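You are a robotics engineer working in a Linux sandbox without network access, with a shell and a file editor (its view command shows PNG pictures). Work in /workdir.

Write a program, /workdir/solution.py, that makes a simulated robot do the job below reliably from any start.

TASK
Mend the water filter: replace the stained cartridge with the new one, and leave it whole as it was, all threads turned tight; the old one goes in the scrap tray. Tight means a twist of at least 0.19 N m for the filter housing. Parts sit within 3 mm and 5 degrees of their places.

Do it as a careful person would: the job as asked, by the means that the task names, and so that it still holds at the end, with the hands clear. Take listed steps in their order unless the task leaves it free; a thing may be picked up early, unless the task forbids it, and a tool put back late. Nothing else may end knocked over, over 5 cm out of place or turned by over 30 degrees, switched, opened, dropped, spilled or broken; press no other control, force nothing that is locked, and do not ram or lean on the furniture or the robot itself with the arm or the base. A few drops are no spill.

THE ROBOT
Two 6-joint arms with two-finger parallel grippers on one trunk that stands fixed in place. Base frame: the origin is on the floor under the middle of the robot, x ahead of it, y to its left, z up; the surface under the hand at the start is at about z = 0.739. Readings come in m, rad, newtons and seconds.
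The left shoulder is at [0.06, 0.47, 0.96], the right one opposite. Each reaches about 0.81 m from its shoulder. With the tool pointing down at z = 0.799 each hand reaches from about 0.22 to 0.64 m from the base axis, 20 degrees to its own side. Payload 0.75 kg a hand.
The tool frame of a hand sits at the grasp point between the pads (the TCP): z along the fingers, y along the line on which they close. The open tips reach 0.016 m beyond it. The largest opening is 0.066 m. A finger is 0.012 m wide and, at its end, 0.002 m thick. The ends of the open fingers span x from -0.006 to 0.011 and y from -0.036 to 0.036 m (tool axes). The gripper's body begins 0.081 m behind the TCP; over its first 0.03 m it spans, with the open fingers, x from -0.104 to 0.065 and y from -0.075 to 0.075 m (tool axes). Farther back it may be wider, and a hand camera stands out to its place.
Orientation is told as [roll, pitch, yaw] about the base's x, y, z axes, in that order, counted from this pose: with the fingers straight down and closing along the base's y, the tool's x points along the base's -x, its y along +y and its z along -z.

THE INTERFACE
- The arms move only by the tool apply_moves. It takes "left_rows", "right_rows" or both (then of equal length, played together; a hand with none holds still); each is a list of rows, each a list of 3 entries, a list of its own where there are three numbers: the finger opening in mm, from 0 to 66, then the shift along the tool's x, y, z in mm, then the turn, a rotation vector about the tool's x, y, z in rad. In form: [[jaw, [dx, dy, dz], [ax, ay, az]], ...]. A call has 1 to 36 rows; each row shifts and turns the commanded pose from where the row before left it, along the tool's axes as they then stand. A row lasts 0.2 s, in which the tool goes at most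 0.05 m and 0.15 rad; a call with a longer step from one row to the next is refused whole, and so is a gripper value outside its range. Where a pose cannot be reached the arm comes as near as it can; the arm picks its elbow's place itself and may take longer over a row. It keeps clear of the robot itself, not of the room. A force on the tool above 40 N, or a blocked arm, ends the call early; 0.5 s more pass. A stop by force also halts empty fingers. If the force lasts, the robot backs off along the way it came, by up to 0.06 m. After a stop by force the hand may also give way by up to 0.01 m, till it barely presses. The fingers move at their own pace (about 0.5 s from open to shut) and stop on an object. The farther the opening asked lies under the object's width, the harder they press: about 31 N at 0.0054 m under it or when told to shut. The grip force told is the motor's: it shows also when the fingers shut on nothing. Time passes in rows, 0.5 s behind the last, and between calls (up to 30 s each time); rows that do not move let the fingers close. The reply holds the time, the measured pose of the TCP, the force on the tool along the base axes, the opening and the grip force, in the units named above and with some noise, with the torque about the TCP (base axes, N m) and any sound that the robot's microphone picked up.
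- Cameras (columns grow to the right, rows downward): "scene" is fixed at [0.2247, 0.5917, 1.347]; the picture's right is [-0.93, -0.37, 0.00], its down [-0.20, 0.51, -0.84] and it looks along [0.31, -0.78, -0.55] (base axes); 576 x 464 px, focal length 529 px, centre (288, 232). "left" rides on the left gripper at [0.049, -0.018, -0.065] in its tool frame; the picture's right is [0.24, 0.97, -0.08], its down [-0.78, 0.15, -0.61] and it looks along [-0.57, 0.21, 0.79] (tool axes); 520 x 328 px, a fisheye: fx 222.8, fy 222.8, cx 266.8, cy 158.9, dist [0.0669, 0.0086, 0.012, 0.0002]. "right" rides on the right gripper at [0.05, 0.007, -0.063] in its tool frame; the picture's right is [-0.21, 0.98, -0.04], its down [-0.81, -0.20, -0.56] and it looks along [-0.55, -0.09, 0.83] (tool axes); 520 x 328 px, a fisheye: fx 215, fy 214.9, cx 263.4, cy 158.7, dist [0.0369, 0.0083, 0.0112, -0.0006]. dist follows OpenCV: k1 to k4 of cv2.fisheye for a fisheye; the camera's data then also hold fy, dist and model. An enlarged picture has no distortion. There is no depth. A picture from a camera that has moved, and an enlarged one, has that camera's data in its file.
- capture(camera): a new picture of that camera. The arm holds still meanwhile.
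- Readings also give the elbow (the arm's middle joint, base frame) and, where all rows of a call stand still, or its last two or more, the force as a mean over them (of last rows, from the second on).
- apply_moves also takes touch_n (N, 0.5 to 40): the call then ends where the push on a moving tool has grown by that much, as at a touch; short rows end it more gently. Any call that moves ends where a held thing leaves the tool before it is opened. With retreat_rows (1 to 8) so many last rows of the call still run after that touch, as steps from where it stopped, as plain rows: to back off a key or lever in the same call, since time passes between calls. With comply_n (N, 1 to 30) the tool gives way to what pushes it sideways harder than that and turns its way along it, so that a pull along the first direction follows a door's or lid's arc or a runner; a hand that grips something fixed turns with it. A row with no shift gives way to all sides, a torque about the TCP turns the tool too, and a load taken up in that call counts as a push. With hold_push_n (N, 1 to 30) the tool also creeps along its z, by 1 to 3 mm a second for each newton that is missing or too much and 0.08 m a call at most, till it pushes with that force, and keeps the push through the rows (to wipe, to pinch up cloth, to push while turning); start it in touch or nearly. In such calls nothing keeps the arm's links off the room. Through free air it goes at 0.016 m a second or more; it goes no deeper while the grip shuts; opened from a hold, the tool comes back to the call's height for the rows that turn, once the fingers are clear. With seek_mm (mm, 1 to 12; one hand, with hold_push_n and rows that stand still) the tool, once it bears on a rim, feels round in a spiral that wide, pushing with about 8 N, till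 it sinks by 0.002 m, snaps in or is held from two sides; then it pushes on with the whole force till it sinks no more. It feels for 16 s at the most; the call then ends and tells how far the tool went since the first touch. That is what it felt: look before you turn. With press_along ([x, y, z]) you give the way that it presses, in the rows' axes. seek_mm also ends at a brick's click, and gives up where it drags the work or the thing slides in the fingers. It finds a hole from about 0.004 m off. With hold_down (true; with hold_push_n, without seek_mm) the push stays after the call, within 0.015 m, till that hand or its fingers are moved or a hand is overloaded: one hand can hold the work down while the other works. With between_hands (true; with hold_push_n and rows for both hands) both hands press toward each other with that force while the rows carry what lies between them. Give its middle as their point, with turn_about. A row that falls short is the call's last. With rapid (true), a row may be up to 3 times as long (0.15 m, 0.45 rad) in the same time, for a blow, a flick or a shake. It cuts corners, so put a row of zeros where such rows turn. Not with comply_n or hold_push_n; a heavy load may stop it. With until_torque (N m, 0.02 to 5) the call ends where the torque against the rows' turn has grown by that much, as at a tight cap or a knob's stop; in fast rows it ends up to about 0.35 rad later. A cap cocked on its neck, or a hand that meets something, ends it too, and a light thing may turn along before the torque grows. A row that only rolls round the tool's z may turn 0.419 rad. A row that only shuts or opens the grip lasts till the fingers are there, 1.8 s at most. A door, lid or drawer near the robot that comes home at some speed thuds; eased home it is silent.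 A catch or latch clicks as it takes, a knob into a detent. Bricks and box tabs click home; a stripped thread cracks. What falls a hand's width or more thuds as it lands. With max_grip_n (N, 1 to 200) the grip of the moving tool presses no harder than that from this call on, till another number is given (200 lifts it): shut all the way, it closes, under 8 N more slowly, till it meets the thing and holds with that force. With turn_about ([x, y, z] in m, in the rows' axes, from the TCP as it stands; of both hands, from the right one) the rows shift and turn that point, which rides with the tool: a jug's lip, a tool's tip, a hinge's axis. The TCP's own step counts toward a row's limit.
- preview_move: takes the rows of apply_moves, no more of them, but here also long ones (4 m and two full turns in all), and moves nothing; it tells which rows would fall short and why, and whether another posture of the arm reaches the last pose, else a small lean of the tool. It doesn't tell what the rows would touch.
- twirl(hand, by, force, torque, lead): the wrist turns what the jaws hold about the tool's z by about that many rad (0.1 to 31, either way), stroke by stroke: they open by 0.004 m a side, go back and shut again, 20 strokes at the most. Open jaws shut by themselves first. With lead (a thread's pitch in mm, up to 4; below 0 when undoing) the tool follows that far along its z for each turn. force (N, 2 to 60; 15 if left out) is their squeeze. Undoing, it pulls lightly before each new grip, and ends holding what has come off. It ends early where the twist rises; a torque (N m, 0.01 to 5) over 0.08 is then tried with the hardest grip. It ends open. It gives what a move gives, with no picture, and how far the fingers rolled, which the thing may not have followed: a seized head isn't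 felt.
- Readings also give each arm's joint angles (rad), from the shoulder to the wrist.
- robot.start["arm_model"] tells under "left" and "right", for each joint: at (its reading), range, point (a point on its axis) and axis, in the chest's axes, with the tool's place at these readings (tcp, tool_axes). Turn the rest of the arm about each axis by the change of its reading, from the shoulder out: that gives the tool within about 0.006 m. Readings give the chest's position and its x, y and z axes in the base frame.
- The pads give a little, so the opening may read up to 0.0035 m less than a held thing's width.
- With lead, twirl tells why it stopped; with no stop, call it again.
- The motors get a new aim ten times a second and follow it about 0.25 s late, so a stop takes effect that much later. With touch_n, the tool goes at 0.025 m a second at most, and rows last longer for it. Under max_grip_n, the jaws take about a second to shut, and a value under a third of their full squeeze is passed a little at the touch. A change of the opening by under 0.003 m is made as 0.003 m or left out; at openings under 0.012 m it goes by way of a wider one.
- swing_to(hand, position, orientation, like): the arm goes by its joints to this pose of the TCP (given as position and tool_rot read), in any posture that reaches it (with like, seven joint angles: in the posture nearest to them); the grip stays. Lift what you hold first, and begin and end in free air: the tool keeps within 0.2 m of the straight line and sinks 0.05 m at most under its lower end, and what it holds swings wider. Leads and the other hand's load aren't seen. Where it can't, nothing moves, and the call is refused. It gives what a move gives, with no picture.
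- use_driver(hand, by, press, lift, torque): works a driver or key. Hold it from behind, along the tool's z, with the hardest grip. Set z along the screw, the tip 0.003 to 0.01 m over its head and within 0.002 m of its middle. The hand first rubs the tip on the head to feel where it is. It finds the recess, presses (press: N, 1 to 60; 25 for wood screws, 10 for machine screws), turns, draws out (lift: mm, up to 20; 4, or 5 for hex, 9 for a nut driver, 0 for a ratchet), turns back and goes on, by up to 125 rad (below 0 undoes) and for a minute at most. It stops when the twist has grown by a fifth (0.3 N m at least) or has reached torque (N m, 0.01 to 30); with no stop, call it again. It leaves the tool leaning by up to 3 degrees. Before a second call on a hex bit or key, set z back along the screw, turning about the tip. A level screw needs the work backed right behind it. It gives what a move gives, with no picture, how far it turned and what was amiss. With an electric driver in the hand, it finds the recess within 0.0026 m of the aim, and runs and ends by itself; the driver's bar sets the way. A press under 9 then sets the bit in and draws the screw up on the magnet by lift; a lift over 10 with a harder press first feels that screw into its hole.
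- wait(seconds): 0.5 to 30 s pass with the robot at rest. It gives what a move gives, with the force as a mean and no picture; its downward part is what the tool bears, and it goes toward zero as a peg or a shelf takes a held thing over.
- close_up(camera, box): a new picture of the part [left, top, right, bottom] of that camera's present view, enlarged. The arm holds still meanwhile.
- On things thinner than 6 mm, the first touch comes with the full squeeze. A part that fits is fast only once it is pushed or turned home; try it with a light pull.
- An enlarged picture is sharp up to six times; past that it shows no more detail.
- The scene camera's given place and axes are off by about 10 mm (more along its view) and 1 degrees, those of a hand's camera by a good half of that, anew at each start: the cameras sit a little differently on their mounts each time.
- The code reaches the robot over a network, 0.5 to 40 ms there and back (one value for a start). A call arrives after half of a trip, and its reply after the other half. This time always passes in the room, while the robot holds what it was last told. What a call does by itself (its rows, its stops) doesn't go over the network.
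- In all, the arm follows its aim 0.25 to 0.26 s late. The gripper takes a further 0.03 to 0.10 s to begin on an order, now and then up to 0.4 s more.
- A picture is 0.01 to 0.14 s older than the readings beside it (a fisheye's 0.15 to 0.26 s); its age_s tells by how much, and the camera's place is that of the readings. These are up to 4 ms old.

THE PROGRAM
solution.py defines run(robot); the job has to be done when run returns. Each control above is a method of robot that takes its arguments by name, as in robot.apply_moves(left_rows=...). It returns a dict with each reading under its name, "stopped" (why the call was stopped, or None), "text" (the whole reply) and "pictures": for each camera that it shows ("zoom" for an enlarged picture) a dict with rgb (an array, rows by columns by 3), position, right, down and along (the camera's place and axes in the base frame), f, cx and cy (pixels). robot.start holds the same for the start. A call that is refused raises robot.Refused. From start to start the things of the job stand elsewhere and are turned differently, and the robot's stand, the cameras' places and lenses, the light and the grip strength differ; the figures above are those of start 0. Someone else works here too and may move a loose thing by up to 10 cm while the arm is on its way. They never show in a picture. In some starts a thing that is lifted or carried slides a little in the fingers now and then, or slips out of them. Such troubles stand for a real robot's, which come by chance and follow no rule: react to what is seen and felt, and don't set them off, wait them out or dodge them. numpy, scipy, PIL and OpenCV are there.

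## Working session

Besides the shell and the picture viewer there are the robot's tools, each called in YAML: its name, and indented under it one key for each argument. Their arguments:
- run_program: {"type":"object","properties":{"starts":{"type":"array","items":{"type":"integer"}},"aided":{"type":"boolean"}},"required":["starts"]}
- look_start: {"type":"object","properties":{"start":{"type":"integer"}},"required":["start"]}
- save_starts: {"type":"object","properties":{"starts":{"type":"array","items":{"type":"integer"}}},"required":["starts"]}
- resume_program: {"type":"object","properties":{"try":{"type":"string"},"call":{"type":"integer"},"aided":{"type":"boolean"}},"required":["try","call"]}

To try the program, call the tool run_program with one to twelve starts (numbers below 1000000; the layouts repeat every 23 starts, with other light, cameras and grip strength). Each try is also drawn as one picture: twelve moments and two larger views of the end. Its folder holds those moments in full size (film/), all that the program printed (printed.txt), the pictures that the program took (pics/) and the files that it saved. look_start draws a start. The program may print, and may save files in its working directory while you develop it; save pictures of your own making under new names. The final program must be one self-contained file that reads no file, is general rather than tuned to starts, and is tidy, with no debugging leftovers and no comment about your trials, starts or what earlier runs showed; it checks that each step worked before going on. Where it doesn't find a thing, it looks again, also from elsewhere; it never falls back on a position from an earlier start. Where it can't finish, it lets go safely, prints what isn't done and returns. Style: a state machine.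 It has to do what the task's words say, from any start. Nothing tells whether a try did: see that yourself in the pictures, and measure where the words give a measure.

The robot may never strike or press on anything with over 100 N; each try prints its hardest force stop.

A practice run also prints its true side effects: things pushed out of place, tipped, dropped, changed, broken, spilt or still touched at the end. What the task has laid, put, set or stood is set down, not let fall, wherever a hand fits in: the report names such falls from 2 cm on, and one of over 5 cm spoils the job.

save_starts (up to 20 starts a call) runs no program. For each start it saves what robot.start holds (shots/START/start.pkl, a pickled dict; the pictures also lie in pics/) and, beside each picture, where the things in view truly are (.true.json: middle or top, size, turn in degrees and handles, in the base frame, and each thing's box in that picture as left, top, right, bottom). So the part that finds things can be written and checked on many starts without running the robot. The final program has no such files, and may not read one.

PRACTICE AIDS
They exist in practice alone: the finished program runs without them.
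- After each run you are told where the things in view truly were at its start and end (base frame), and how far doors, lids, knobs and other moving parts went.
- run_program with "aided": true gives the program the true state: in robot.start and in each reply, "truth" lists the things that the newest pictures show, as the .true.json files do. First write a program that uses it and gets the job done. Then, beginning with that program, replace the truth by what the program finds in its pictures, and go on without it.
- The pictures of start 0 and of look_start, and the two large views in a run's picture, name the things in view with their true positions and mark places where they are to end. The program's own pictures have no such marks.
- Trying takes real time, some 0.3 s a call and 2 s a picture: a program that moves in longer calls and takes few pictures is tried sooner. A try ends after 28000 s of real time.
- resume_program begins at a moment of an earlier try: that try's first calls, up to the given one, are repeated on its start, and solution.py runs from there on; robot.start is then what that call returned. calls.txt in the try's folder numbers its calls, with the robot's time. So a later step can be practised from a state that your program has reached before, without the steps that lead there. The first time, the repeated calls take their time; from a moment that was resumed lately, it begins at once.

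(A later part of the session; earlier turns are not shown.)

```bash
cd /workdir && cat src/d_arm.py src/e_calib.py
```

```text
# -------------------------------------------------------------------- arms

JOINTS = [0, 1, 3, 4, 5, 6]
PITCHING = np.array([0, 1, 1, 0, 1, 0])
OPEN, TIP, WRIST, REACH = 66.0, 16.0, 200.0, 595.0
DEAD_BAND = np.array([0.28, 1.5, 0.85, 0.33, 0.5, 0.2]) * DEG
WIDE_BOX, NEAR_BOX, FINGER_BOX = [80, 20, 460, 220], [125, 0, 425, 230], [130, 30, 390, 290]


class Trouble(Exception):
    """A step did not work."""


class Link:
    """Passes calls on to the robot and keeps the newest readings."""

    def __init__(self, robot):
        self.robot = robot
        self.readings = dict(robot.start)

    def call(self, name, **arguments):
        try:
            reply = getattr(self.robot, name)(**arguments)
        except self.robot.Refused as refusal:
            raise Trouble(f"{name} was refused: {refusal}") from refusal
        self.readings.update(reply)
        return reply


class Arm:
    """One arm.

    `slack` is how far its joints truly stand from their readings, `lead` how far their aims
    run ahead to take up friction, and `stand` where its own frame lies in the common one.
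    """

    def __init__(self, link, side):
        self.link, self.side = link, side
        model = link.readings["arm_model"][side]
        chest = pose(1000 * np.array(link.readings["chest position"]),
                     rot(rotvec(np.array(link.readings["chest axes"]).T)))
        self.home = chest @ pose(1000 * np.array(model["tcp"]), rot(rotvec(np.array(model["tool_axes"]).T)))
        axes = np.array([chest[:3, :3] @ unit(model["axis"][k]) for k in JOINTS])
        self.senses = np.r_[np.ones(5), np.sign(axes[5] @ self.home[:3, 2])]  # the roll counts about the tool's z
        self.axes = self.senses[:, None] * axes
        self.pivots = carry(chest, 1000 * np.array(model["point"])[JOINTS])
        self.zero = self.senses * np.array(model["at"])[JOINTS]
        self.limits = np.sort(self.senses * np.array(model["range"])[JOINTS].T, 0)
        self.stand = np.eye(4)
        self.slack = np.zeros(6)
        self.lead = np.zeros(6)
        self.mount = None
        self.jaw = OPEN

    @property
    def shoulder(self):
        return carry(self.stand, self.pivots[1])

    def read(self, name):
        return np.array(self.link.readings[f"{self.side}_{name}"], float)

    def opening(self):
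        return 1000 * float(self.read("opening"))

    def forward(self, joints):
        """The tool's pose at these joint angles, and how it changes with each of them."""
        frame, pivots, axes = self.stand, [], []
        for pivot, axis, angle in zip(self.pivots, self.axes, joints - self.zero):
            pivots.append(carry(frame, pivot))
            axes.append(frame[:3, :3] @ axis)
            frame = frame @ about(pivot, rot(axis * angle))
        frame = frame @ self.home
        return frame, np.c_[np.cross(axes, frame[:3, 3] - pivots), 200 * np.array(axes)].T

    def solve(self, goal, joints):
        """The joint angles near `joints` that bring the tool to `goal`, or next to it."""
        for _ in range(40):
            frame, slopes = self.forward(joints)
            miss = np.r_[goal[:3, 3] - frame[:3, 3], 200 * rotvec(goal[:3, :3] @ frame[:3, :3].T)]
            if norm(miss) < 0.01:
                break
            step = np.linalg.solve(slopes.T @ slopes + (10 + 300 * norm(miss)) * np.eye(6), slopes.T @ miss)
            joints = joints + step
            joints[2] = abs(joints[2])
        return joints

    def joints(self):
        axes = Rotation.from_euler("xyz", self.read("tool_rot")).as_matrix() @ FINGERS_DOWN
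        return self.solve(self.stand @ pose(1000 * self.read("position"), axes),
                          self.senses * self.read("joint angles")[JOINTS])

    def pose(self):
        return self.forward(self.joints() + self.slack)[0]

    def correct(self, true_pose):
        joints = self.joints()
        self.slack = self.solve(true_pose, joints + self.slack) - joints

    def upright(self, place, roll=0.0):
        """The tool at `place`, pointing down, with the wrist's roll reading about `roll`."""
        return pose(place, pointing(bearing(place - self.shoulder) - roll - self.slack[5]))

    def stretch(self, goal):
        return norm(carry(goal, -UP * WRIST) - self.shoulder)

    def leaning(self, goal, pivot=None):
        """The goal, leaned out about `pivot` as far as it takes to come within reach."""
        pivot = goal[:3, 3] if pivot is None else pivot
        axis = unit(np.cross(pivot - self.shoulder, UP))
        leaned = (about(pivot, rot(axis * angle)) @ goal for angle in np.arange(0, 70, 0.25) * DEG)
        return next((frame for frame in leaned if self.stretch(frame) < REACH), goal)

    def facing(self, target, distance, lean=0.0, aside=0.0):
        """A pose from which the camera sees `target` clear of the fingers."""
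        axes = pointing(bearing(target - self.shoulder) + aside, lean)
        return self.leaning(pose(target - axes @ (35 - 0.15 * distance, 0, distance), axes), target)

    def posture(self, goal, joints):
        """The readings at the goal on the way from `joints`, and how far the tool rolls; or None."""
        axes = self.forward(joints + self.slack)[0][:3, :3]
        unrolled = pose(goal[:3, 3], swing(axes[:, 2], goal[:3, 2]) @ axes)
        end = self.solve(unrolled, joints + self.slack) - self.slack
        roll = wrap(end[5] + bearing((inv(unrolled) @ goal)[:3, 0])) - end[5]
        end[5] += roll
        short = norm(self.forward(end + self.slack)[0][:3, 3] - goal[:3, 3])
        return (end, roll) if short < 2 and (np.clip(end, *self.limits) == end).all() else None

    def route(self, goals, pace=25.0):
        """Joint readings along straight lines through the goals, a row apart."""
        route, here = [self.joints()], self.pose()
        for goal in goals:
            found = self.posture(goal, route[-1])
            if not found:
                raise Trouble(f"the {self.side} arm cannot reach {goal[:3, 3].round()}")
            roll = UP * found[1]
            turn = np.hypot(found[1], angle_between(here[:3, 2], goal[:3, 2]))
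            count = int(max(norm(goal[:3, 3] - here[:3, 3]), 250 * turn) / pace) + 1
            for part in np.arange(1, count + 1) / count:
                frame = between(here, goal @ pose(axes=rot(-roll)), part) @ pose(axes=rot(part * roll))
                route.append(self.solve(frame, route[-1] + self.slack) - self.slack)
            here = goal
        return route

    def follow(self, route, relax=False, **options):
        frames = [self.forward(route[0] + self.lead)[0]]
        for before, joints in zip(route, route[1:]):
            self.lead = np.clip(self.lead + 3 * (joints - before), -0.35 * DEAD_BAND, 0.35 * DEAD_BAND)
            frames.append(self.forward(joints + self.lead)[0])
        if relax:
            self.lead = self.lead * PITCHING
            frames.append(self.forward(route[-1] + self.lead)[0])
        steps = [inv(a) @ b for a, b in zip(frames, frames[1:])]
        return self.play([[self.jaw, step[:3, 3].tolist(), rotvec(step[:3, :3]).tolist()] for step in steps],
                         **options)

    def play(self, rows, **options):
        """Runs the rows. Tells whether a stop that was asked for ended them; any other is a trouble."""
        for start in range(0, len(rows), 36):
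            reply = self.link.call("apply_moves", **{f"{self.side}_rows": rows[start:start + 36]}, **options)
            if reply["stopped"]:
                if {"until_torque", "touch_n"} & set(options) and "left the tool" not in reply["stopped"]:
                    return True
                raise Trouble(f"the {self.side} arm was stopped: {reply['stopped']}")
        return False

    def move(self, *goals, pace=25.0, **options):
        return self.follow(self.route(goals, pace), **options)

    def settle(self, goal):
        """Comes down to the goal with each joint running one way, so that its friction repeats."""
        route = self.route([self.leaning(raised(goal, 20))], 12.0)
        end = self.solve(goal, route[-1] + self.slack) - self.slack
        way = np.where(PITCHING, np.sign(end - route[-1]), 1)
        back = route[-1] - way * np.array([0.7, 1.2, 0.6, 1.2, 1.0, 1.2]) * DEG
        route = [joints + (back - route[-1]) * k / (len(route) - 1) for k, joints in enumerate(route)]
        route += [back + (end - back) * part for part in (0, 0.3, 0.55, 0.7, 0.8, 0.87, 0.93, 0.97, 1, 1)]
        self.follow(route, relax=True)

    def press(self, goals, force=5.0):
        """Steps down through the goals until something bears the hand. Tells whether something does."""
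        aim, pushes = self.joints(), [self.read("force")[2]]
        for goal in goals:
            before, aim = aim, self.solve(goal, aim + self.slack) - self.slack
            self.follow([before, (before + aim) / 2, aim])
            dbg(f'{self.pose()[2,3]-goal[2,3]:.1f}/{self.read("force")[2]}', end=' ') #D
            if self.read("force")[2] > np.median(pushes) + force:
                return True
            pushes.append(self.read("force")[2])
        return False

    def roll(self, angle, pace=0.4, sink=0.0, **options):
        count = int(abs(angle) / pace) + 1
        return self.play([[self.jaw, [0, 0, sink / count], [0, 0, angle / count]]] * count, **options)

    def roll_to(self, reading, **options):
        return self.roll(reading - self.joints()[5], **options)

    def stay(self, count=1, **options):
        return self.play([[self.jaw, [0, 0, 0], [0, 0, 0]]] * count, **options)

    def set_jaw(self, opening, **options):
        self.jaw = float(np.clip(opening, 0, OPEN))
        return self.stay(2, **options)

    def look(self, box=NEAR_BOX):
        self.link.call("wait", seconds=0.5)
        picture = self.link.call("close_up", camera=self.side, box=box)["pictures"]["zoom"]
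        if self.mount is None:
            return View(picture)
        hand = self.pose()
        view = View(picture, hand @ self.mount)
        view.covers = [view.pixels(carry(hand, finger(self.opening(), side, 1.8))) for side in (1, -1)]
        return view

    def find_camera(self, goals):
        """Finds where the camera sits on the hand, from the open fingers' outline at one of these poses."""
        found = []
        for goal in goals if self.mount is None else []:
            self.move(goal)
            view = self.look(FINGER_BOX)
            view.camera = inv(self.forward(self.joints())[0]) @ view.camera
            shape = [Piece("dark", finger(self.opening(), side), lambda c: c[:, 2] > 0) for side in (1, -1)]
            sight = unit(UP * TIP - view.camera[:3, 3])
            for depth in range(-16, 17, 4):
                start = view.slide(shape, pose(depth * sight), 12.0)
                fit = view.refine(shape, start, reaches=NEAR, shift=8.0, tilt=0.3 * DEG)
                if fit.good(0.55, 25):
                    found.append((fit.shares.mean(), inv(fit.pose) @ view.camera))
            if any(share > 0.93 for share, _ in found):
                break
        if found:
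            self.mount = max(found, key=first)[1]
            dbg('camera', self.side, max(found, key=first)[0], self.mount[:3, 3]) #D
        if self.mount is None:
            raise Trouble(f"the {self.side} camera does not see its fingers")


# ------------------------------------------------------------- calibration

OFFSET_SPREAD = np.array([0.5, 1.0, 1.5, 3.0, 3.0, 4.0]) * DEG
PLAY_SPREAD = np.array([0.7, 0.2, 0.3, 0.4, 0.4, 1.0]) * DEG


def calibrate(arm, sightings, size, size_spread):
    """The filter's pose and size, and the arm's mean slack, that explain all sightings.

    A sighting holds the joint readings and the camera's pose in the filter's own
    unscaled frame.
    """
    def unpack(x):
        return pose(x[:3], rot(UP * x[3])), x[4], x[5:]

    def misses(x):
        frame, factor, offsets = unpack(x)
        result = [offsets / OFFSET_SPREAD, [(factor - size) / size_spread]]
        for joints, camera in sightings:
            hand = frame @ pose(factor * camera[:3, 3], camera[:3, :3]) @ inv(arm.mount)
            expected, slopes = arm.forward(joints + offsets)
            miss = np.r_[hand[:3, 3] - expected[:3, 3], 200 * rotvec(hand[:3, :3] @ expected[:3, :3].T)]
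            scatter = (slopes * PLAY_SPREAD ** 2) @ slopes.T + np.eye(6)
            result.append(np.linalg.solve(np.linalg.cholesky(scatter), miss))
        return np.concatenate(result)

    joints, camera = sightings[-1]
    guess = arm.forward(joints)[0] @ arm.mount @ sized(size) @ inv(camera)
    start = np.r_[guess[:3, 3], bearing(guess[:3, 0]), size, np.zeros(6)]
    solved = least_squares(misses, start, loss="soft_l1", f_scale=2.0, x_scale="jac")
    dbg('calibration worst', abs(solved.fun).max()) #D
    if abs(solved.fun).max() > 6:
        raise Trouble("the views of the filter do not agree")
    return unpack(solved.x)
```

```bash
cd /workdir && cat src/f_cell.py src/g_hands.py
```

```text
# --------------------------------------------------------------- the bench

TABLE_AREA = (150, 720, -520, 380)
ON_FILTER, STANDING, FALLEN, IN_HAND, IN_TRAY, LOST = (
    "on the filter", "standing on the table", "fallen over", "in the hand", "in the tray", "not found")
HAND_BOXES = np.array([[(-8, -36, -5), (12, 36, 16)], [(-20, -55, -45), (20, 55, -5)],
                       [(-30, -75, -81), (30, 75, -45)], [(30, -30, -81), (65, 30, -52)],
                       [(-45, -75, -220), (65, 75, -81)], [(-104, -35, -150), (-45, 35, -81)]], float)


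class Part:
    """A round part. `grip` is counted from its foot; `seat`, and `entry` where it first meets its mate, from the table."""

    def __init__(self, name, top, foot, flank, grip, seat, entry, squeeze):
        self.name, self.top, self.foot, self.flank = name, top, foot, flank
        self.grip, self.seat, self.entry, self.squeeze = grip, seat, entry, squeeze
        self.radius, _, self.height = top[-1].corners.max(0)
        self.body = lathe((self.radius, 0), (self.radius, self.height))
        self.place = ON_FILTER
        self.pose = self.in_hand = self.spot = None


class Bench:
    """What is known of the things on the bench, and how the hands keep clear of them."""

    def __init__(self, robot):
        self.link = Link(robot)
        self.right, self.left = Arm(self.link, "right"), Arm(self.link, "left")
        self.old = Part("stained cartridge", CARTRIDGE_TOP, CARTRIDGE_FOOT, STAINED_PLEATS, 97, DECK, SPIGOT_TOP, 25)
        self.new = Part("new cartridge", CARTRIDGE_TOP, CARTRIDGE_FOOT, STAINED_PLEATS, 97, DECK, SPIGOT_TOP, 25)
        self.cap = Part("centring cap", CAP_TOP, [], [], 19, 131.8, 139.8, 22)
        self.housing = Part("housing", HOUSING_TOP, HOUSING_FOOT, [], 120, DECK + 0.3, 145.0, 200)
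        self.new.place = LOST
        self.parts = [self.old, self.new, self.cap, self.housing]
        self.holds = {self.right: None, self.left: None}
        self.size, self.floor = 1.03, 739.0
        self.base = self.tray = self.tray_shape = None
        self.ground, self.room = np.zeros((0, 3)), np.zeros(0)

    def scaled(self, frame):
        return frame @ sized(self.size)

    def level(self, height):
        """The filter's own frame, this high up its axis."""
        return self.base @ pose(UP * height * self.size)

    def offset(self, part):
        """Where the part's foot lies from its seat, in the filter's axes."""
        return carry(inv(self.level(part.seat)), part.pose[:3, 3])

    def filter_shape(self):
        fitted = [part for part in self.parts if part.place == ON_FILTER]
        if not fitted:
            return [screen((26, DECK), (26, NECK_TOP))] + BLOCK
        return lifted(fitted[-1].top, fitted[-1].seat) + [screen((29, DECK))] + BLOCK

    def obstacles(self, but=None):
        """Balls (x, y, z, radius) that fill the things on the table."""
        tower = corners_of(self.filter_shape())[:, 2].max()
        balls = [(self.base, (x, y, 16), 17) for x in np.linspace(-112, 39, 9) for y in np.linspace(-41, 41, 5)]
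        balls += [(self.base, (0, 0, z), 32) for z in np.linspace(25, tower - 20, 7)]
        balls += [(self.base, point, 9) for point in TAP_LINE]
        for part in self.parts:
            if part.place in (STANDING, FALLEN) and part is not but:
                balls += [(part.pose, (0, 0, z), part.radius + 2) for z in np.linspace(10, part.height - 10, 7)]
        balls = [(*carry(self.scaled(frame), point), radius * self.size) for frame, point, radius in balls]
        return np.array(balls)

    def surroundings(self):
        """Balls over what is not bare table behind the filter, taken to rise steeply from its edge."""
        behind = (self.room < -5) & (self.ground[:, 0] > self.base[0, 3] + 70)
        ground, depth = self.ground[behind][::3], -self.room[behind][::3]
        return np.c_[ground + np.outer(np.minimum(1.4 * depth, 250), UP), np.zeros(len(ground))]

    def clearance(self, hand, balls):
        """The least gap between the open hand and the balls, or (but for the fingers) the table."""
        local = carry(inv(hand), balls[:, :3])[:, None]
        beyond = np.maximum(HAND_BOXES[:, 0] - local, local - HAND_BOXES[:, 1])
        gaps = norm(np.maximum(beyond, 0), axis=2) + np.minimum(beyond.max(2), 0) - balls[:, 3:]
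        lowest = (HAND_BOXES[2:] * hand[2, :3]).min(1).sum(1).min() + hand[2, 3]
        return min(gaps.min(), lowest - self.floor)

    def travel(self, arm, goal):
        """Takes the hand to the goal, over whatever stands in the way."""
        here, part, balls = arm.pose(), self.holds[arm], self.obstacles()
        load = np.r_[[UP * TIP], carry(self.scaled(part.in_hand), part.body) if part else np.zeros((0, 3))]
        hang = max(-(load @ frame[2, :3]).min() for frame in (here, goal))
        path = np.linspace(here[:2, 3], goal[:2, 3], 20)
        gaps = norm(path[:, None] - balls[:, :2], axis=2).min(0) - balls[:, 3]
        tops = balls[:, 2] + balls[:, 3]
        tilted = max(here[2, 2], goal[2, 2]) > -0.94
        height = max(np.max(tops[gaps < (170 if tilted else 70)] + 15, initial=self.floor + 50) + hang,
                     np.max(tops[gaps < 135] - 35, initial=self.floor))
        over = [arm.leaning(raised(frame, height - frame[2, 3])) for frame in (here, goal) if frame[2, 3] < height]
        direct = norm(path[-1] - path[0]) < 25 and norm(rotvec(goal[:3, :3] @ here[:3, :3].T)) < 0.3
        arm.move(*([] if direct else over), goal)


class Lookout(Bench):
    """The looks that keep the knowledge of the bench up to date."""

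    def look(self, arm, box=NEAR_BOX):
        """A picture; what the hand holds is measured in it."""
        view, part = arm.look(box), self.holds[arm]
        if part:
            self.check_grip(arm)
            if part.in_hand[2, 2] < -0.9:
                self.see_held(view, part)
            part.pose = arm.pose() @ part.in_hand
            view.covers.append(view.pixels(carry(self.scaled(part.pose), part.body)))
        return view

    def gripping(self, arm):
        return abs(arm.opening() - 2 * self.holds[arm].radius * self.size) < 5 and arm.jaw == 0

    def check_grip(self, arm):
        if not self.gripping(arm):
            raise Trouble(f"the {self.holds[arm].name} is not in the {arm.side} hand")

    def see_held(self, view, part):
        frame = self.scaled(self.right.pose() @ part.in_hand)
        fit = view.refine(part.top + part.foot, frame, reaches=NEAR)
        if not fit.good():
            dbg('held first', fit.shares, fit.counts) #D
            tops = [view.refine(part.top, view.slide(part.top, frame @ pose(-UP * slid), 8.0), tilt=8 * DEG)
                    for slid in (0, 6, 12)]
            fit = max(tops, key=lambda fit: fit.shares[-1])
            if part.foot:
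                fit = best_of([fit_ends(view, part.top, part.foot, fit.pose, 5 * DEG)], 0.5) or fit
        dbg_fit(view, 'held ' + part.name, part.top + part.foot, fit) #D
        if not fit.good(0.5):
            raise Trouble(f"the {part.name} is not seen in the hand")
        dbg('   slid', (inv(self.right.pose()) @ rigid(fit.pose))[:3, 3] - part.in_hand[:3, 3]) if norm((inv(self.right.pose()) @ rigid(fit.pose))[:3, 3] - part.in_hand[:3, 3]) > 3.5 else 0 #D
        part.in_hand = inv(self.right.pose()) @ rigid(fit.pose)

    def see_filter(self, view, shape=None):
        """Finds the filter near where it was. Tells whether it is there."""
        shape, frame = shape or self.filter_shape(), self.scaled(self.base)
        fits = [view.refine(shape, start, reaches=reaches, tilt=2 * DEG)
                for start in (frame, view.slide(shape, frame, 25.0)) for reaches in (FAR, NEAR)]
        fit = best_of([fit for fit in fits if angle_between(fit.pose[:3, 2], UP) < 6 * DEG], count=15)
        dbg_fit(view, 'filter', shape, fit) #D
        if fit:
            self.base = rigid(fit.pose)
        return fit is not None

    def see_top(self, view, part, frame, reach=15.0):
        """Finds the part's top near where `frame` puts it. Tells whether it is there."""
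        start = view.slide(part.top, self.scaled(frame), reach)
        fit = view.refine(part.top, start, reaches=NEAR, tilt=0.2 * DEG)
        if not fit.good(0.85) and part.place == ON_FILTER:
            fit = view.refine(part.top, fit.pose, reaches=NEAR, tilt=6 * DEG)
            fit.pose = self.scaled(pose(carry(fit.pose, UP * part.grip) - UP * part.grip * self.size))
        distance = norm(carry(fit.pose, UP * part.height) - view.camera[:3, 3])
        found = fit.good() and abs(fit.pose[2, 3] - frame[2, 3]) < 6 + 0.07 * distance
        dbg_fit(view, 'top ' + part.name + str(found), part.top, fit) #D
        if found:
            part.pose = rigid(fit.pose)
        return found

    def see_fitted(self, view, part):
        """Finds the filter and, on its own, the part that is uppermost on it."""
        tower = screen((30, DECK), (part.radius + 2, part.seat + part.height + 8))
        return self.see_filter(view, [tower] + BLOCK) and self.see_top(view, part, self.level(part.seat + 2), 10.0)

    def see_standing(self, view, part):
        """Finds the part upright on the table, where it was or anywhere else in the picture."""
        if part.place == STANDING and self.see_top(view, part, pose((*part.pose[:2, 3], self.floor))):
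            return True
        taken = [self.base] + [other.pose for other in self.parts if other.place == STANDING and other is not part]
        height, eye = part.height * self.size, view.camera[:3, 3]
        for top in view.discs(part.top[-1].colour, part.radius * self.size, self.floor + height, TABLE_AREA):
            foot = eye + (top - eye) * (self.floor + height - eye[2]) / (top[2] - eye[2]) - UP * height
            if all(norm(foot - frame[:3, 3]) > 38 for frame in taken) and self.see_top(view, part, pose(foot), 5.0):
                return True
        return False

    def see_tray(self, view):
        """Finds the tray again, where it was or shoved aside."""
        fit = (best_of([view.refine(self.tray_shape, view.slide(self.tray_shape, self.tray, 30.0))], count=20)
               or find_moved(view, self.tray_shape, self.tray))
        dbg_fit(view, 'tray', self.tray_shape, fit) #D
        if fit:
            eye, rim = view.camera[:3, 3], carry(fit.pose, UP * TRAY_RIM)
            rim = eye + (rim - eye) * (self.floor + TRAY_RIM - eye[2]) / (rim[2] - eye[2])
            self.tray = pose(rim - UP * TRAY_RIM, rot(UP * bearing(fit.pose[:3, 0])))
        return fit is not None

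    def viewpoints(self, arm, around):
        """Yields wide pictures from more and more places over and around a point."""
        for dx, dy in ((0, 0), (-90, 0), (0, -130), (0, 130), (90, -70), (90, 70), (-90, -150), (-90, 150)):
            y = min(around[1] + dy, 60) if arm is self.right else max(around[1] + dy, 0)
            self.travel(arm, arm.facing(np.array([np.clip(around[0] + dx, 280, 560), y, self.floor]), 310.0))
            yield self.look(arm, WIDE_BOX)

    def search_filter(self):
        for view in self.viewpoints(self.right, self.base[:3, 3]):
            shape = self.filter_shape()
            fit = find_moved(view, shape, self.scaled(self.base)) or find_moved(view, BLOCK, self.scaled(self.base))
            dbg_fit(view, 'search filter', BLOCK, fit) #D
            if fit:
                self.base = rigid(fit.pose)
                return
        raise Trouble("the filter is not found")

    def search_tray(self):
        for view in self.viewpoints(self.left, self.base[:3, 3] + (80, 280, 0)):
            found = find_tray(view, self.floor, TABLE_AREA)
            if found:
                self.travel(self.left, self.left.facing(found[0][:3, 3], 310.0))
                found = find_tray(self.look(self.left, WIDE_BOX), self.floor, around(found[0], 190))
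            if found and found[3]:
                self.tray, self.tray_shape = found[0], tray_shape(*found[1:3])
                dbg('tray', self.tray[:3, 3], bearing(self.tray[:3, 0]) / DEG, found[1:]) #D
                return
        raise Trouble("the tray is not found")

    def search_part(self, part):
        """Looks for a part on the filter, upright on the table and fallen over."""
        arm = self.right
        last = (self.base if part.pose is None else part.pose)[:3, 3]
        mates = [self.old, self.new] if part in (self.old, self.new) else [part]
        if norm(last[:2] - self.base[:2, 3]) < 60 and all(mate.place != ON_FILTER for mate in mates):
            self.search_filter()
            self.travel(arm, arm.leaning(arm.upright(self.level(part.seat + part.height + 65)[:3, 3])))
            if self.see_fitted(self.look(arm), part):
                return ON_FILTER
        for view in self.viewpoints(arm, last):
            dbg_fit(view, 'search', None, None) #D
            if self.see_standing(view, part):
                return STANDING
        return LOST

    def map_table(self):
        """Looks over the table beside the filter: what stands there and where it is bare."""
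        self.travel(self.right, self.right.facing(self.base[:3, 3] + (-20, -140, 0), 320.0))
        view = self.look(self.right, WIDE_BOX)
        self.ground, self.room = free_table(view, raised(self.base, self.floor - self.base[2, 3]), self.size, TABLE_AREA)
        for part in self.parts:
            if part.place in (STANDING, LOST) and self.see_standing(view, part):
                part.place = STANDING

    def choose_spot(self, part):
        """Picks a free place for the housing or the cap; the housing leaves one for the cap."""
        self.map_table()
        reach = norm(self.ground[:, :2] - self.right.shoulder[:2], axis=1)
        usable = (self.room > 36) & (reach > 240) & (reach < 540)
        if not usable.any():
            raise Trouble("no free place is seen on the table")
        spots, room, balls = self.ground[usable], self.room[usable] - 45, self.obstacles(but=part)
        tall = balls[balls[:, 2] > self.floor + 60]
        gap = (norm(spots[:, None, :2] - tall[:, :2], axis=2) - tall[:, 3]).min(1)
        score = np.minimum(room, gap - 115)
        if part is self.housing:
            left_for_cap = np.minimum(score, norm(spots[:, None] - spots, axis=2) - 145).max(1)
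            score = np.minimum(np.minimum(room, gap - 75), left_for_cap) + 0.05 * room
        part.spot = spots[score.argmax()]
        dbg('spot', part.name, part.spot, score.max()) #D


# ---------------------------------------------------------------- handling

REST = {"left": pose((320, 260, 1070), pointing(-0.5, 0.2)), "right": pose((320, -250, 1070), pointing(0.5, 0.1))}


class Handling(Lookout):
    """Taking, setting down and fitting the parts."""

    def rest(self, arm):
        if norm(arm.pose()[:3, 3] - REST[arm.side][:3, 3]) > 40:
            self.travel(arm, REST[arm.side])

    def grip_pose(self, part, roll):
        """Where the right hand holds an upright part from above."""
        hand = self.right.upright(carry(self.scaled(part.pose), UP * part.grip), roll)
        axes = swing(UP, part.pose[:3, 2]) @ hand[:3, :3]
        return self.right.leaning(pose(hand[:3, 3] - axes[:, 0], axes))

    def holding_pose(self, part, frame, roll=0.0):
        """Where the right hand is when the part that it holds stands at `frame`."""
        hand = self.right.upright(frame[:3, 3], roll)
        held = hand @ part.in_hand
        return pose(frame[:3, 3], swing(held[:3, 2], frame[:3, 2])) @ pose(-held[:3, 3]) @ hand

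    def sight(self, part):
        """Finds the part under the right hand; if it is not there, it counts as lost."""
        view = self.look(self.right)
        if not (self.see_fitted(view, part) if part.place == ON_FILTER else self.see_standing(view, part)):
            part.place = LOST
            raise Trouble(f"the {part.name} is not seen where it was")

    def hover(self, part, roll=0.0):
        """Looks at an upright part from close above."""
        if part.place == ON_FILTER:
            part.pose = self.level(part.seat + 4)
        top = carry(self.scaled(part.pose), UP * part.height)
        self.travel(self.right, self.right.leaning(self.right.upright(top + UP * 45, self.right.joints()[5].clip(-2.9, 2.9))))
        if abs(self.right.joints()[5] - roll) > 0.2:
            self.right.roll_to(roll)
        self.sight(part)

    def grasp(self, part, roll=0.0):
        """Centres the right hand over an upright part by eye, comes down and shuts on it."""
        arm = self.right
        clear = TIP + (part.height - part.grip) * self.size + 8
        self.hover(part, roll)
        for slack in np.arange(10) * 0.2 + (0.7 if part is self.housing else 1.0):
            above = self.grip_pose(part, roll) @ pose(-UP * clear)
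            miss = inv(above) @ arm.pose()
            dbg('  grasp miss', miss[:3, 3], rotvec(miss[:3, :3]) / DEG) #D
            if norm(miss[:3, 3] * (0.7, 1, 0.2)) < slack and norm(miss[:2, 2]) < slack * DEG:
                break
            if norm(miss[:2, 3]) > 25:
                self.hover(part, roll)
            else:
                arm.settle(above)
                self.sight(part)
        else:
            raise Trouble(f"the hand could not be centred over the {part.name}")
        arm.move(pose(above[:3, 2] * (clear - miss[2, 3])) @ arm.pose(), pace=4.0)
        self.shut(arm, part)

    def shut(self, arm, part):
        arm.set_jaw(0, max_grip_n=part.squeeze)
        self.holds[arm], part.in_hand = part, inv(arm.pose()) @ part.pose
        self.check_grip(arm)

    def let_go(self, arm, place, opening=OPEN):
        """Opens the hand and draws it back off the part."""
        part, self.holds[arm] = self.holds[arm], None
        part.pose, part.place = arm.pose() @ part.in_hand, place
        arm.set_jaw(opening)
        arm.move(arm.leaning(arm.pose() @ pose(-UP * 50)), pace=6.0)

    def draw_up(self, part, rise):
        """Draws the held part up along the filter's axis."""
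        arm, hand, pivot = self.right, self.right.pose(), self.level(part.entry)[:3, 3]
        arm.move(*[arm.leaning(pose(self.base[:3, 2] * height) @ hand, pivot)
                   for height in np.linspace(0, rise, int(rise / 10) + 2)[1:]], pace=5.0)

    def lift_off(self, part):
        """Draws the held part off the filter, keeping it on the axis by eye."""
        part.place, part.pose = IN_HAND, self.right.pose() @ part.in_hand
        start = part.seat + self.offset(part)[2] / self.size + 20
        self.draw_up(part, 20.0)
        for height in np.arange(part.entry + 27, start + 5, -20.0)[::-1]:
            self.watch_filter()
            dbg('  lift', self.offset(part)) #D
            self.right.move(self.over_filter(part, height), pace=4.0)

    def pick_up(self, part):
        """Takes an upright part, and sees how it sits in the hand."""
        if self.holds[self.right] is not part:
            self.grasp(part)
        if part.place == ON_FILTER:
            self.lift_off(part)
        elif part.place == STANDING:
            part.place = IN_HAND
            self.right.move(self.right.leaning(raised(self.right.pose(), 25)), pace=6.0)
        self.look(self.right)

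    def touch_down(self, arm, goal):
        """Lowers what the hand holds, from just over the goal, until it is borne."""
        arm.move(raised(goal, 14), pace=6.0)
        if not arm.press([raised(goal, height) for height in np.arange(11, -28, -2.5)]):
            raise Trouble(f"the {self.holds[arm].name} met nothing to stand on")

    def set_down(self, part, spot, roll=0.0):
        arm = self.right
        self.travel(arm, raised(self.holding_pose(part, pose(spot), roll), 35))
        self.look(arm)
        self.touch_down(arm, self.holding_pose(part, pose(spot), roll))
        self.let_go(arm, STANDING)

    def over_filter(self, part, height):
        """The hand's pose that has the held part's foot at this height on the filter's axis."""
        return self.right.leaning(self.holding_pose(part, self.level(height)),
                                  self.level(max(height, part.entry))[:3, 3])

    def watch_filter(self):
        """Sees the held part and the filter in one picture."""
        view = self.look(self.right)
        return self.see_filter(view) or self.see_filter(view, BLOCK)

    def line_up(self, part, height, settle=True):
        """Brings the held part's foot onto the filter's axis by eye."""
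        for slack in 0.8 + 0.2 * np.arange(8):
            if not self.watch_filter():
                raise Trouble("the filter is not seen under the hand")
            goal = self.over_filter(part, height)
            miss = inv(goal @ part.in_hand) @ part.pose
            dbg('  line up', miss[:3, 3], rotvec(miss[:3, :3]) / DEG, 'in hand', part.in_hand[:3, 3]) #D
            if norm(miss[:3, 3] * (1, 1, 0.25)) < slack and norm(miss[:2, 2]) < 1.5 * DEG:
                return
            if settle:
                self.right.settle(goal)
            else:
                self.right.move(goal, pace=1.0)

    def lower(self, part, heights, force=5.0):
        """Lowers the held part along the filter's axis. Tells at what height its foot ends."""
        self.right.press([self.over_filter(part, height) for height in heights], force)
        self.watch_filter()
        dbg('lowered', self.offset(part), round(angle_between(part.pose[:3, 2], self.base[:3, 2]) / DEG, 1)) #D
        return part.seat + self.offset(part)[2] / self.size

    def insert(self, part, depth):
        """Sets the held part onto the filter until its foot is down at `depth`."""
        arm = self.right
        self.travel(arm, self.over_filter(part, part.entry + 35))
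        if not self.watch_filter():
            self.search_filter()
            self.travel(arm, self.over_filter(part, part.entry + 35))
        for _ in range(4):
            self.line_up(part, part.entry + 5)
            height = self.lower(part, np.arange(part.entry - 2, depth - 16, -3.0))
            if depth + 2.5 < height < part.entry - 4:
                height = self.lower(part, np.arange(height - 2, depth - 10, -2.0), 10.0)
            if height < depth + 2.5:
                return
            self.lift_off(part)
        raise Trouble(f"the {part.name} does not go onto the filter")
```

```bash
cd /workdir && cat src/h_job.py; cat devsol.py injsol.py inject.py
```

```text
# ----------------------------------------------------------------- the job

ROLL_END = 2.85
THREAD_PITCH = 3.0
TIGHT_TWIST, AIMED_TWIST = 0.19, 0.36
SURVEY_POSES = [pose((330, -170, 1080), pointing(0, 0.3)), pose((340, -200, 1070), pointing(0.7, 0.15)),
                pose((380, -60, 1070), pointing(0.5, 0.3)), pose((380, -300, 1070), pointing(0.2, 0.1))]
CLOSE_VIEWS = [((-40, -30, 110), 0.4, 0.2), ((-50, 0, 65), -0.2, 0.2), ((0, -40, 65), 0.9, 0.1), ((0, 0, 50), 0.5, 0.0)]
LEFT_VIEWS = [(330, 0.6, 0.0), (340, 0.6, -0.6), (300, 0.45, 0.5), (380, 0.7, -0.3), (280, 0.5, 0.0)]
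MOST_TROUBLES = 14


class Job(Handling):
    """The state machine. Each state is a method that returns the next state."""

    def __init__(self, robot):
        super().__init__(robot)
        self.surveyed = self.loosened = self.tight = False
        self.seated = set()
        self.troubles = 0

    def run(self):
        state = self.decide
        while state:
            dbg('\n==', state.__name__, self.link.readings['t']) if state != self.decide else 0 #D
            try:
                state = state()
            except Trouble as trouble:
                print(f"{state.__name__}: {trouble}")
                dbg('Trouble', trouble) #D
                self.troubles += 1
                state = self.recover if self.troubles <= MOST_TROUBLES else self.give_up
            dbg_truth() #D

    def decide(self):
        """Chooses the next step from where the parts are."""
        old, new, cap, housing = self.parts
        if not self.surveyed:
            return self.survey
        if self.tray is None:
            return self.survey_tray
        if any(part.place == LOST for part in self.parts):
            return self.search
        if old.place != IN_TRAY:
            if housing.place == ON_FILTER:
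                return self.take_housing if self.loosened else self.unscrew
            if housing.place == IN_HAND or cap.place == IN_HAND:
                return self.park
            if cap.place == ON_FILTER:
                return self.take_cap
            return self.scrap_old if self.holds[self.left] else self.hand_over
        for part, state in ((new, self.fit_new), (cap, self.fit_cap)):
            if part.place != ON_FILTER or part not in self.seated:
                return state
        if housing.place != ON_FILTER:
            return self.fit_housing
        return self.finish if self.tight else self.screw_on

    def sighting(self, arm, goal, box, area):
        """Looks for the closed filter from `goal`: a list of one sighting for `calibrate`, or of none."""
        arm.move(goal)
        view = arm.look(box)
        fit = find_filter(view, self.filter_shape(), self.size, self.floor, area)
        dbg_fit(view, 'survey', self.filter_shape(), fit) #D
        return [(arm.joints(), rigid(inv(fit.pose) @ view.camera))] if fit else []

    def survey(self):
        """Finds the filter and, from several sides of it, its size and the right arm's errors."""
        arm = self.right
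        self.left.move(REST["left"])
        arm.find_camera(SURVEY_POSES)
        for goal in SURVEY_POSES:
            sightings = self.sighting(arm, goal, WIDE_BOX, TABLE_AREA)
            if sightings:
                break
        else:
            raise Trouble("the filter is not found")
        self.base, self.size, arm.slack = calibrate(arm, sightings, self.size, 0.01)
        for shift, yaw, lean in CLOSE_VIEWS:
            top = np.r_[self.base[:2, 3], self.floor + (DECK + self.housing.height) * self.size]
            goal = arm.leaning(pose(top + shift, pointing(yaw, lean)))
            sightings += self.sighting(arm, goal, NEAR_BOX, around(self.base, 140))
            if len(sightings) > 1:
                self.base, self.size, arm.slack = calibrate(arm, sightings, self.size, 0.1)
                self.floor = self.base[2, 3]
        if len(sightings) < 4:
            raise Trouble("the filter is not seen from enough sides")
        dbg('base', self.base[:3, 3], self.size, arm.slack / DEG) #D
        self.map_table()
        self.surveyed = True
        return self.decide

    def survey_tray(self):
        """Measures the left arm's errors against the filter, then finds the tray."""
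        arm, sightings = self.left, []
        self.rest(self.right)
        goals = [arm.facing(self.level(60)[:3, 3], *view) for view in LEFT_VIEWS]
        arm.find_camera([REST["left"]] + goals)
        for goal in goals:
            if len(sightings) < 3:
                sightings += self.sighting(arm, goal, WIDE_BOX, around(self.base, 160))
        if len(sightings) < 2:
            raise Trouble("the left camera does not see the filter")
        base, _, arm.slack = calibrate(arm, sightings, self.size, 0.003)
        arm.stand = self.base @ inv(base) @ arm.stand
        dbg('left slack', arm.slack / DEG, base[:3, 3], bearing(arm.stand[:3, 0]) / DEG) #D
        self.search_tray()
        self.rest(arm)
        return self.decide

    def turn_out(self, end):
        """One stroke off the thread; where the thread catches, it is eased by turning back."""
        arm = self.right
        for limit in (0.45, 0.55, 0.7, 0.9, 1.2):
            angle = end - arm.joints()[5]
            if not arm.roll(angle, pace=0.12, sink=THREAD_PITCH * angle / (2 * np.pi), until_torque=limit):
                return
            dbg('caught', arm.joints()[5], arm.read('torque')) #D
            arm.roll(min(0.4, ROLL_END - arm.joints()[5]), pace=0.1, sink=-1.0, until_torque=1.0)
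        raise Trouble("the housing does not turn")

    def unscrew(self):
        """Turns the housing loose by two strokes of the wrist."""
        for _ in range(2):
            self.grasp(self.housing, ROLL_END)
            dbg('stroke', self.offset(self.housing), self.right.opening()) #D
            self.turn_out(-ROLL_END)
            self.let_go(self.right, ON_FILTER)
        self.loosened = True
        return self.decide

    def take_housing(self):
        """Gives the housing a last half turn, tries whether it is free, and lifts it off."""
        arm, housing = self.right, self.housing
        self.choose_spot(housing)
        self.grasp(housing, ROLL_END)
        self.turn_out(0.0)
        hand, housing.place = arm.pose(), IN_HAND
        self.watch_filter()
        before = self.offset(housing)[2]
        while arm.pose()[2, 3] < hand[2, 3] + 5:
            self.draw_up(housing, 7.0)
        self.watch_filter()
        dbg('tug', before, self.offset(housing)[2], arm.pose()[2, 3] - hand[2, 3]) #D
        if self.offset(housing)[2] < min(before + 2.5, 9.0):
            arm.press([raised(hand, height) for height in np.arange(3, -16, -2.5)])
            self.let_go(arm, ON_FILTER)
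            self.loosened = False
            raise Trouble("the housing is still on its thread")
        self.lift_off(housing)
        return self.park

    def take_cap(self):
        self.choose_spot(self.cap)
        self.pick_up(self.cap)
        return self.park

    def park(self):
        part = self.holds[self.right]
        self.look(self.right)
        self.set_down(part, part.spot)
        self.sight(part)
        return self.decide

    def hand_over(self):
        """Takes the stained cartridge and passes it to the left hand, which grips it across."""
        right, left, old = self.right, self.left, self.old
        self.pick_up(old)
        yaw, lean = 80 * DEG, 60 * DEG
        place = np.array([390, 40, self.floor + TAP_TOP * self.size + 95])
        right.move(right.leaning(raised(right.pose(), place[2] + 25 - right.pose()[2, 3])),
                   pose(place, pointing(yaw, lean)))
        self.look(right)
        for back in (70, 45, 0):
            axes = pointing(yaw, lean - np.pi / 2)
            axes = swing(axes[:, 0], old.pose[:3, 2]) @ axes
            left.move(pose(carry(self.scaled(old.pose), UP * 46), axes) @ pose(-UP * (back + 5)),
                      pace=25.0 if back == 70 else 5.0)
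            if back:
                view = left.look()
                fit = view.refine(old.flank, view.slide(old.flank, self.scaled(old.pose), 35.0))
                dbg_fit(view, 'handover', old.flank, fit) #D
                if not fit.good(0.5):
                    raise Trouble("the left hand does not see the stained cartridge")
                old.pose = rigid(fit.pose)
        in_right = old.in_hand
        try:
            self.shut(left, old)
        except Trouble:
            self.holds[left], old.in_hand = None, in_right
            raise
        self.let_go(right, IN_HAND)
        right.move(REST["right"])
        return self.scrap_old

    def laying_pose(self):
        """Where the left hand has the stained cartridge lying along the tray, clear of the tap."""
        arm, old, balls = self.left, self.old, self.obstacles()
        options = []
        for way, shift, lean in itertools.product((1, -1), (0, -15, 15), np.arange(-30, 31, 3) * DEG):
            along = way * self.tray[:3, 0]
            axes = pointing(bearing(-along * old.in_hand[0, 2]))
            axes = rot(along * lean) @ swing(axes @ old.in_hand[:3, 2], along) @ axes
            middle = carry(self.tray, (0, shift, TRAY_FLOOR + old.radius * self.size))
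            goal = pose(middle - axes @ carry(self.scaled(old.in_hand), UP * old.height / 2), axes)
            if arm.stretch(raised(goal, 50)) < REACH:
                gap = min(self.clearance(raised(goal, height), balls) for height in (0, 60, 120))
                turned = angle_between(axes[:, 0], arm.pose()[:3, 0])
                options.append((min(gap, 30) - 30 * abs(lean) - 0.2 * abs(shift) - 2 * turned, goal))
        for score, goal in sorted(options, key=lambda option: -option[0]):
            if arm.posture(goal, arm.joints()):
                dbg('lay', score, goal[:3, 2]) #D
                return goal
        raise Trouble("the tray is out of reach")

    def scrap_old(self):
        arm, old = self.left, self.old
        for shift in ((-110, 40, 230), (-150, 80, 260), (-60, 120, 260), (-180, 0, 260)):
            self.travel(arm, arm.leaning(pose(shift) @ self.laying_pose()))
            if self.see_tray(self.look(arm, WIDE_BOX)):
                break
        else:
            raise Trouble("the tray is not seen")
        goal = self.laying_pose()
        arm.move(arm.leaning(raised(goal, 200)), raised(goal, 50), pace=15.0)
        self.touch_down(arm, goal)
        self.let_go(arm, IN_TRAY, arm.opening() + 10)
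        arm.move(arm.leaning(raised(arm.pose(), 100)))
        arm.set_jaw(OPEN)
        dbg_fit(arm.look(), 'laid', None, None) #D
        self.rest(arm)
        return self.decide

    def fit_new(self):
        return self.fit(self.new)

    def fit_cap(self):
        return self.fit(self.cap)

    def fit(self, part):
        self.pick_up(part)
        self.insert(part, part.seat)
        self.let_go(self.right, ON_FILTER)
        self.sight(part)
        dbg('seated', self.offset(part)) #D
        if self.offset(part)[2] > 2.5:
            raise Trouble(f"the {part.name} is not down on its seat")
        self.seated.add(part)
        return self.decide

    def fit_housing(self):
        """Lowers the housing over the cartridge onto the neck, and starts its thread."""
        arm, housing = self.right, self.housing
        self.pick_up(housing)
        self.insert(housing, self.cap.seat)
        self.lower(housing, np.linspace(110, NECK_TOP + 5, 8))
        for _ in range(4):
            self.line_up(housing, NECK_TOP + 5, settle=False)
            if self.lower(housing, np.arange(NECK_TOP - 1, DECK - 10, -2.5), 4.0) < NECK_TOP - 3.5:
                break
            self.draw_up(housing, 10.0)
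        else:
            raise Trouble("the housing does not go onto the neck")
        housing.place = ON_FILTER
        self.turn_in()
        return self.screw_on

    def turn_in(self):
        """One stroke along the thread. Tells whether the twist rose."""
        arm = self.right
        angle = ROLL_END - arm.joints()[5]
        rose = arm.roll(angle, pace=0.15, sink=THREAD_PITCH * angle / (2 * np.pi), until_torque=0.12)
        dbg('screw', rose, arm.joints()[5], arm.read('force'), arm.read('torque')) #D
        self.let_go(arm, ON_FILTER)
        return rose

    def screw_on(self):
        for _ in range(5):
            self.grasp(self.housing, -ROLL_END)
            dbg('stroke', self.offset(self.housing), self.right.opening()) #D
            if self.turn_in():
                return self.tighten
        raise Trouble("the housing's thread does not take")

    def tighten(self):
        """Presses the filter onto the table and turns the housing until the twist is well over tight."""
        arm, housing = self.right, self.housing
        self.grasp(housing)
        hand, twists = arm.pose(), []
        arm.press([raised(hand, -depth) for depth in np.arange(1.5, 14, 1.5)], 7.0)
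        while len(twists) < 3 or (np.mean(twists[-3:]) < AIMED_TWIST and len(twists) < 70):
            arm.roll(0.025)
            twists.append(arm.read("torque")[2])
        twist = np.convolve(twists, np.ones(3) / 3, "valid").max()
        dbg('twists', np.array(twists), arm.read('force')) #D
        self.let_go(arm, ON_FILTER)
        self.sight(housing)
        dbg('seated', self.offset(housing), twist) #D
        if twist < TIGHT_TWIST + 0.1 or self.offset(housing)[2] > 2.5:
            raise Trouble(f"the housing is not home: {twist:.2f} N m, {self.offset(housing)[2]:.1f} mm high")
        print(f"The housing is tightened with {twist:.2f} N m.")
        self.tight = True
        return self.decide

    def search(self):
        part = next(part for part in self.parts if part.place == LOST)
        part.place = self.search_part(part)
        dbg('found', part.name, part.place) #D
        if part.place == LOST:
            return self.give_up
        return self.decide

    def recover(self):
        """After a trouble: notes what has left the hands, and draws empty hands back."""
        self.link.call("wait", seconds=1.0)
        for arm, part in self.holds.items():
            if part and not self.gripping(arm):
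                self.holds[arm], part.place, part.pose = None, LOST, arm.pose() @ part.in_hand
                dbg('dropped', part.name, 'foot', part.pose[:3, 3] - self.base[:3, 3]) #D
            elif part and part.place != IN_HAND:
                self.let_go(arm, part.place)
            if not self.holds[arm]:
                arm.set_jaw(OPEN)
                if arm.pose()[2, 3] < self.floor + 250:
                    arm.move(arm.leaning(arm.pose() @ pose(-UP * 50)), pace=8.0)
        return self.decide

    def finish(self):
        self.rest(self.right)
        print("The filter is mended and the stained cartridge is in the scrap tray.")

    def give_up(self):
        print("Not done:", [(part.name, part.place) for part in self.parts])


def run(robot):
    Job(robot).run()
import sys; sys.path.insert(0,'/workdir')
import devrun
def run(robot): devrun.go(robot)
import sys; sys.path.insert(0,'/workdir')
import devrun, inject
PLAN=dict(drops=[('housing',1,150,330),('old',1,60,260),('new',1,60,250),('housing',2,60,250),('cap',1,30,150)])
def run(robot): devrun.go(robot,inject.body(PLAN))
"""practice only: lets a held part drop at a random moment"""
import numpy as np, core
def body(plan):
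    def run(rb):
        rng=np.random.default_rng(int(np.asarray(rb.start['pictures']['scene']['rgb']).sum())+plan.get('seed',0))
        J=core.Job(rb); name,nth,lo,hi=plan['drops'][rng.integers(len(plan['drops']))]
        dist=rng.uniform(lo,hi); st=dict(done=False,count=0,was=False,run=0.0); play=core.Arm.play
        core.dbg('INJECT',name,nth,dist)
        def patched(arm,rows,**o):
            part=getattr(J,name); held=J.holds[arm] is part and part.place==core.IN_HAND and sum(p is part for p in J.holds.values())==1
            now=part.place==core.IN_HAND
            if now and not st['was']: st['count']+=1; st['run']=0.0
            st['was']=now
            if held and not st['done'] and st['count']==nth:
                for k,r in enumerate(rows):
                    st['run']+=np.linalg.norm(r[1])
                    if st['run']>dist:
                        st['done']=True
                        if k: play(arm,rows[:k],**o)
                        arm.link.call('apply_moves',**{arm.side+'_rows':[[66,r[1],r[2]] for r in rows[k:k+2]]})
                        arm.link.call('apply_moves',**{arm.side+'_rows':[[0,[0,0,0],[0,0,0]]]*2})
                        raise core.Trouble(f'INJECTED drop of {name} after {dist:.0f} mm')
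            return play(arm,rows,**o)
        core.Arm.play=patched
        J.run()
    return run
```

```bash
cd /workdir && cat devrun.py summ.py calls.py ov.py off.py; ls runs | tail -30
```

```text
import sys; sys.path.insert(0,'/workdir')
import numpy as np, cv2, os, traceback, pickle
import core
from core import *
np.set_printoptions(precision=2,suppress=True,linewidth=170)
class Rec:
    def __init__(s,robot,out):
        s.r=robot; s.log=[('start',{},robot.start)]; s.start=robot.start; s.Refused=robot.Refused; s.T={}; s.shown={}; s.n=-1; s.out=out
    def __getattr__(s,n):
        def f(**k):
            o=getattr(s.r,n)(**k); s.log.append((n,k,o))
            if o['pictures']: s.n+=1
            for t in o.get('truth',[]): s.T[t['name']]=t
            ex=[l for l in o['text'].split('\n') if l and not l.startswith(('left_','right_','chest','t:')) and 'joints allow' not in l]
            if ex and not o['pictures']: s.out('  !! call',len(s.log)-1,o.get('t'),ex)
            return o
        return f
def go(robot,body=None):
    f=open('dbg.txt','w')
    def out(*a,**k): print(*a,**k,file=f,flush=True)
    fits=[]
    rb=Rec(robot,out); os.makedirs('ov',exist_ok=True)
    def fit(view,tag,shape,ft):
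        if ft is not None: fits.append((rb.n,tag,[(p.colour,p.corners,p.crisp) for p in shape],ft.pose,view.camera,list(view.covers)))
        if not hasattr(view,'im'): view.im=(255*(view.rgb/255.)**.65).astype(np.uint8); view.k=0; view.n=rb.n
        if ft is not None:
            for pts,n in view.outline(shape,ft.pose):
                for a in view.pixels(carry(ft.pose,pts)): cv2.circle(view.im,tuple(np.round(a).astype(int)),1,(255,255,0),-1)
            tag+=f' {ft.shares} {ft.counts}'
        view.k+=1; cv2.putText(view.im,f'{view.n} {tag}',(4,18*view.k),0,.55,(255,255,0),1,cv2.LINE_AA)
        cv2.imwrite(f'ov/{view.n:03d}.jpg',view.im[...,::-1]); out('    pic',view.n,tag,'' if ft is not None else 'NONE')
    def truth(*names):
        for n,t in rb.T.items():
            if n in('filter housing','water filter','centring cap','new cartridge','stained cartridge','scrap tray'):
                l=(t['centre'],t['yaw'],t['tilt'],t['foot_top_z'])
                if n in names or (not names and rb.shown.get(n)!=l): out('   true',n,*l); rb.shown[n]=l
    core.dbg,core.dbg_fit,core.dbg_truth=out,fit,truth
    core.dbg_img=lambda im: cv2.imwrite(f'ov/{rb.n:03d}_m.jpg',im.astype(np.uint8))
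    try: (body or core.run)(rb)
    except Exception as e: out(traceback.format_exc()); truth(); print('FAILED',repr(e))
    finally: pickle.dump(rb.log,open('log.pkl','wb')); pickle.dump(fits,open('fits.pkl','wb'))
import sys,glob,re
for d in sorted(glob.glob(f'/workdir/runs/{sys.argv[1]}_*'),key=lambda d:int(d.split('start')[1])):
    L=open(d+'/dbg.txt').read().split('\n');st='';n=int(d.split('start')[1]);print('#',n,'layout',n%23)
    for i,l in enumerate(L):
        if l.startswith('=='): st=l.split()[1]
        if '!!' in l or re.match(r'\S*(Error|Trouble)',l) or (len(sys.argv)>2 and re.search(sys.argv[2],l)): print('  ',st,':',l.strip()[:230].replace('; the commanded pose is now the measured one',''))
    print('   last',st)
from off import *
import sys
F=Fake(sys.argv[1]); side=sys.argv[4] if len(sys.argv)>4 else 'right'
for i in range(int(sys.argv[2]),int(sys.argv[3])+1):
    n,k,o=F.log[i]
    if side+'_position' in o: print(i,n[:5],len(k.get(side+'_rows',[])),o['t'],np.array(o[side+'_position'])*1000,np.array(o[side+'_tool_rot'])/DEG,np.array(o[side+'_joint angles'])[JOINTS],o[side+'_force'],o[side+'_torque'],o[side+'_opening'],o[side+'_grip_force'])
import sys,glob
from mont import mont
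run=sorted(glob.glob(f'/workdir/runs/*{sys.argv[1]}'))[-1]
fs=[f'{run}/ov/{int(a.rstrip("m")):03d}{"_m" if a.endswith("m") else ""}.jpg' for a in sys.argv[2:]]
mont(fs,'/tmp/a.png',min(len(fs),3) if len(fs)<7 else 4,1 if len(fs)<7 else .8,False)
"""offline helpers: replay a logged picture into core.Arm"""
import pickle, numpy as np, cv2
from core import *
from geo import bright
from mont import mont
np.set_printoptions(precision=2,suppress=True,linewidth=170)
class Fake:
    Refused=KeyError
    def __init__(s,run):
        s.log=pickle.load(open(f'/workdir/runs/{run}/log.pkl','rb'));s.start=s.log[0][2];s.pics=[];last=dict(s.start);s.T={}
        for i,(n,k,o) in enumerate(s.log):
            last.update(o)
            for t in o.get('truth',[]): s.T[t['name']]=t
            if i and o['pictures']: s.pics.append((i,k.get('camera'),dict(last),dict(s.T)))
    def at(s,k): s.k=k; return s.pics[k][3]
    def close_up(s,**k): return s.pics[s.k][2]
def draw(view,items,sc=1,covers=()):
    im=cv2.resize(bright(view.rgb),None,fx=sc,fy=sc,interpolation=cv2.INTER_CUBIC)
    for shape,frame in items:
        for pts,n in view.outline(shape,frame,covers):
            for a in (view.pixels(carry(frame,pts))+.5)*sc-.5: cv2.circle(im,tuple(np.round(a).astype(int)),0 if sc<1.5 else 1,(255,255,0),-1)
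    return im

Fake.wait=lambda s,**k:s.pics[s.k][2]

import glob,re
def logged(pat,tag,step=1):
    for d in sorted(glob.glob(f'/workdir/runs/{pat}')):
        try: fits=pickle.load(open(d+'/fits.pkl','rb'))
        except FileNotFoundError: continue
        fits=[f for f in fits if re.search(tag,f[1])][::step]
        if not fits: continue
        F=Fake(d.split('/')[-1])
        for n,t,shape,frame,cam,covers in fits:
            v=View(F.pics[n][2]['pictures']['zoom'],cam); v.covers=covers
            yield d.split('/')[-1],n,t,[Piece(c,p,lambda _,k=k:k) for c,p,k in shape],frame,v
017_start57
017_start69
017_start70
017_start71
017_start72
017_start73
017_start74
017_start75
018_start55
018_start56
018_start70
018_start72
018_start73
018_start76
018_start77
018_start78
018_start79
018_start80
019_start55
020_start55
021_start100
021_start103
021_start92
021_start93
021_start94
021_start95
021_start96
021_start97
021_start98
021_start99
```

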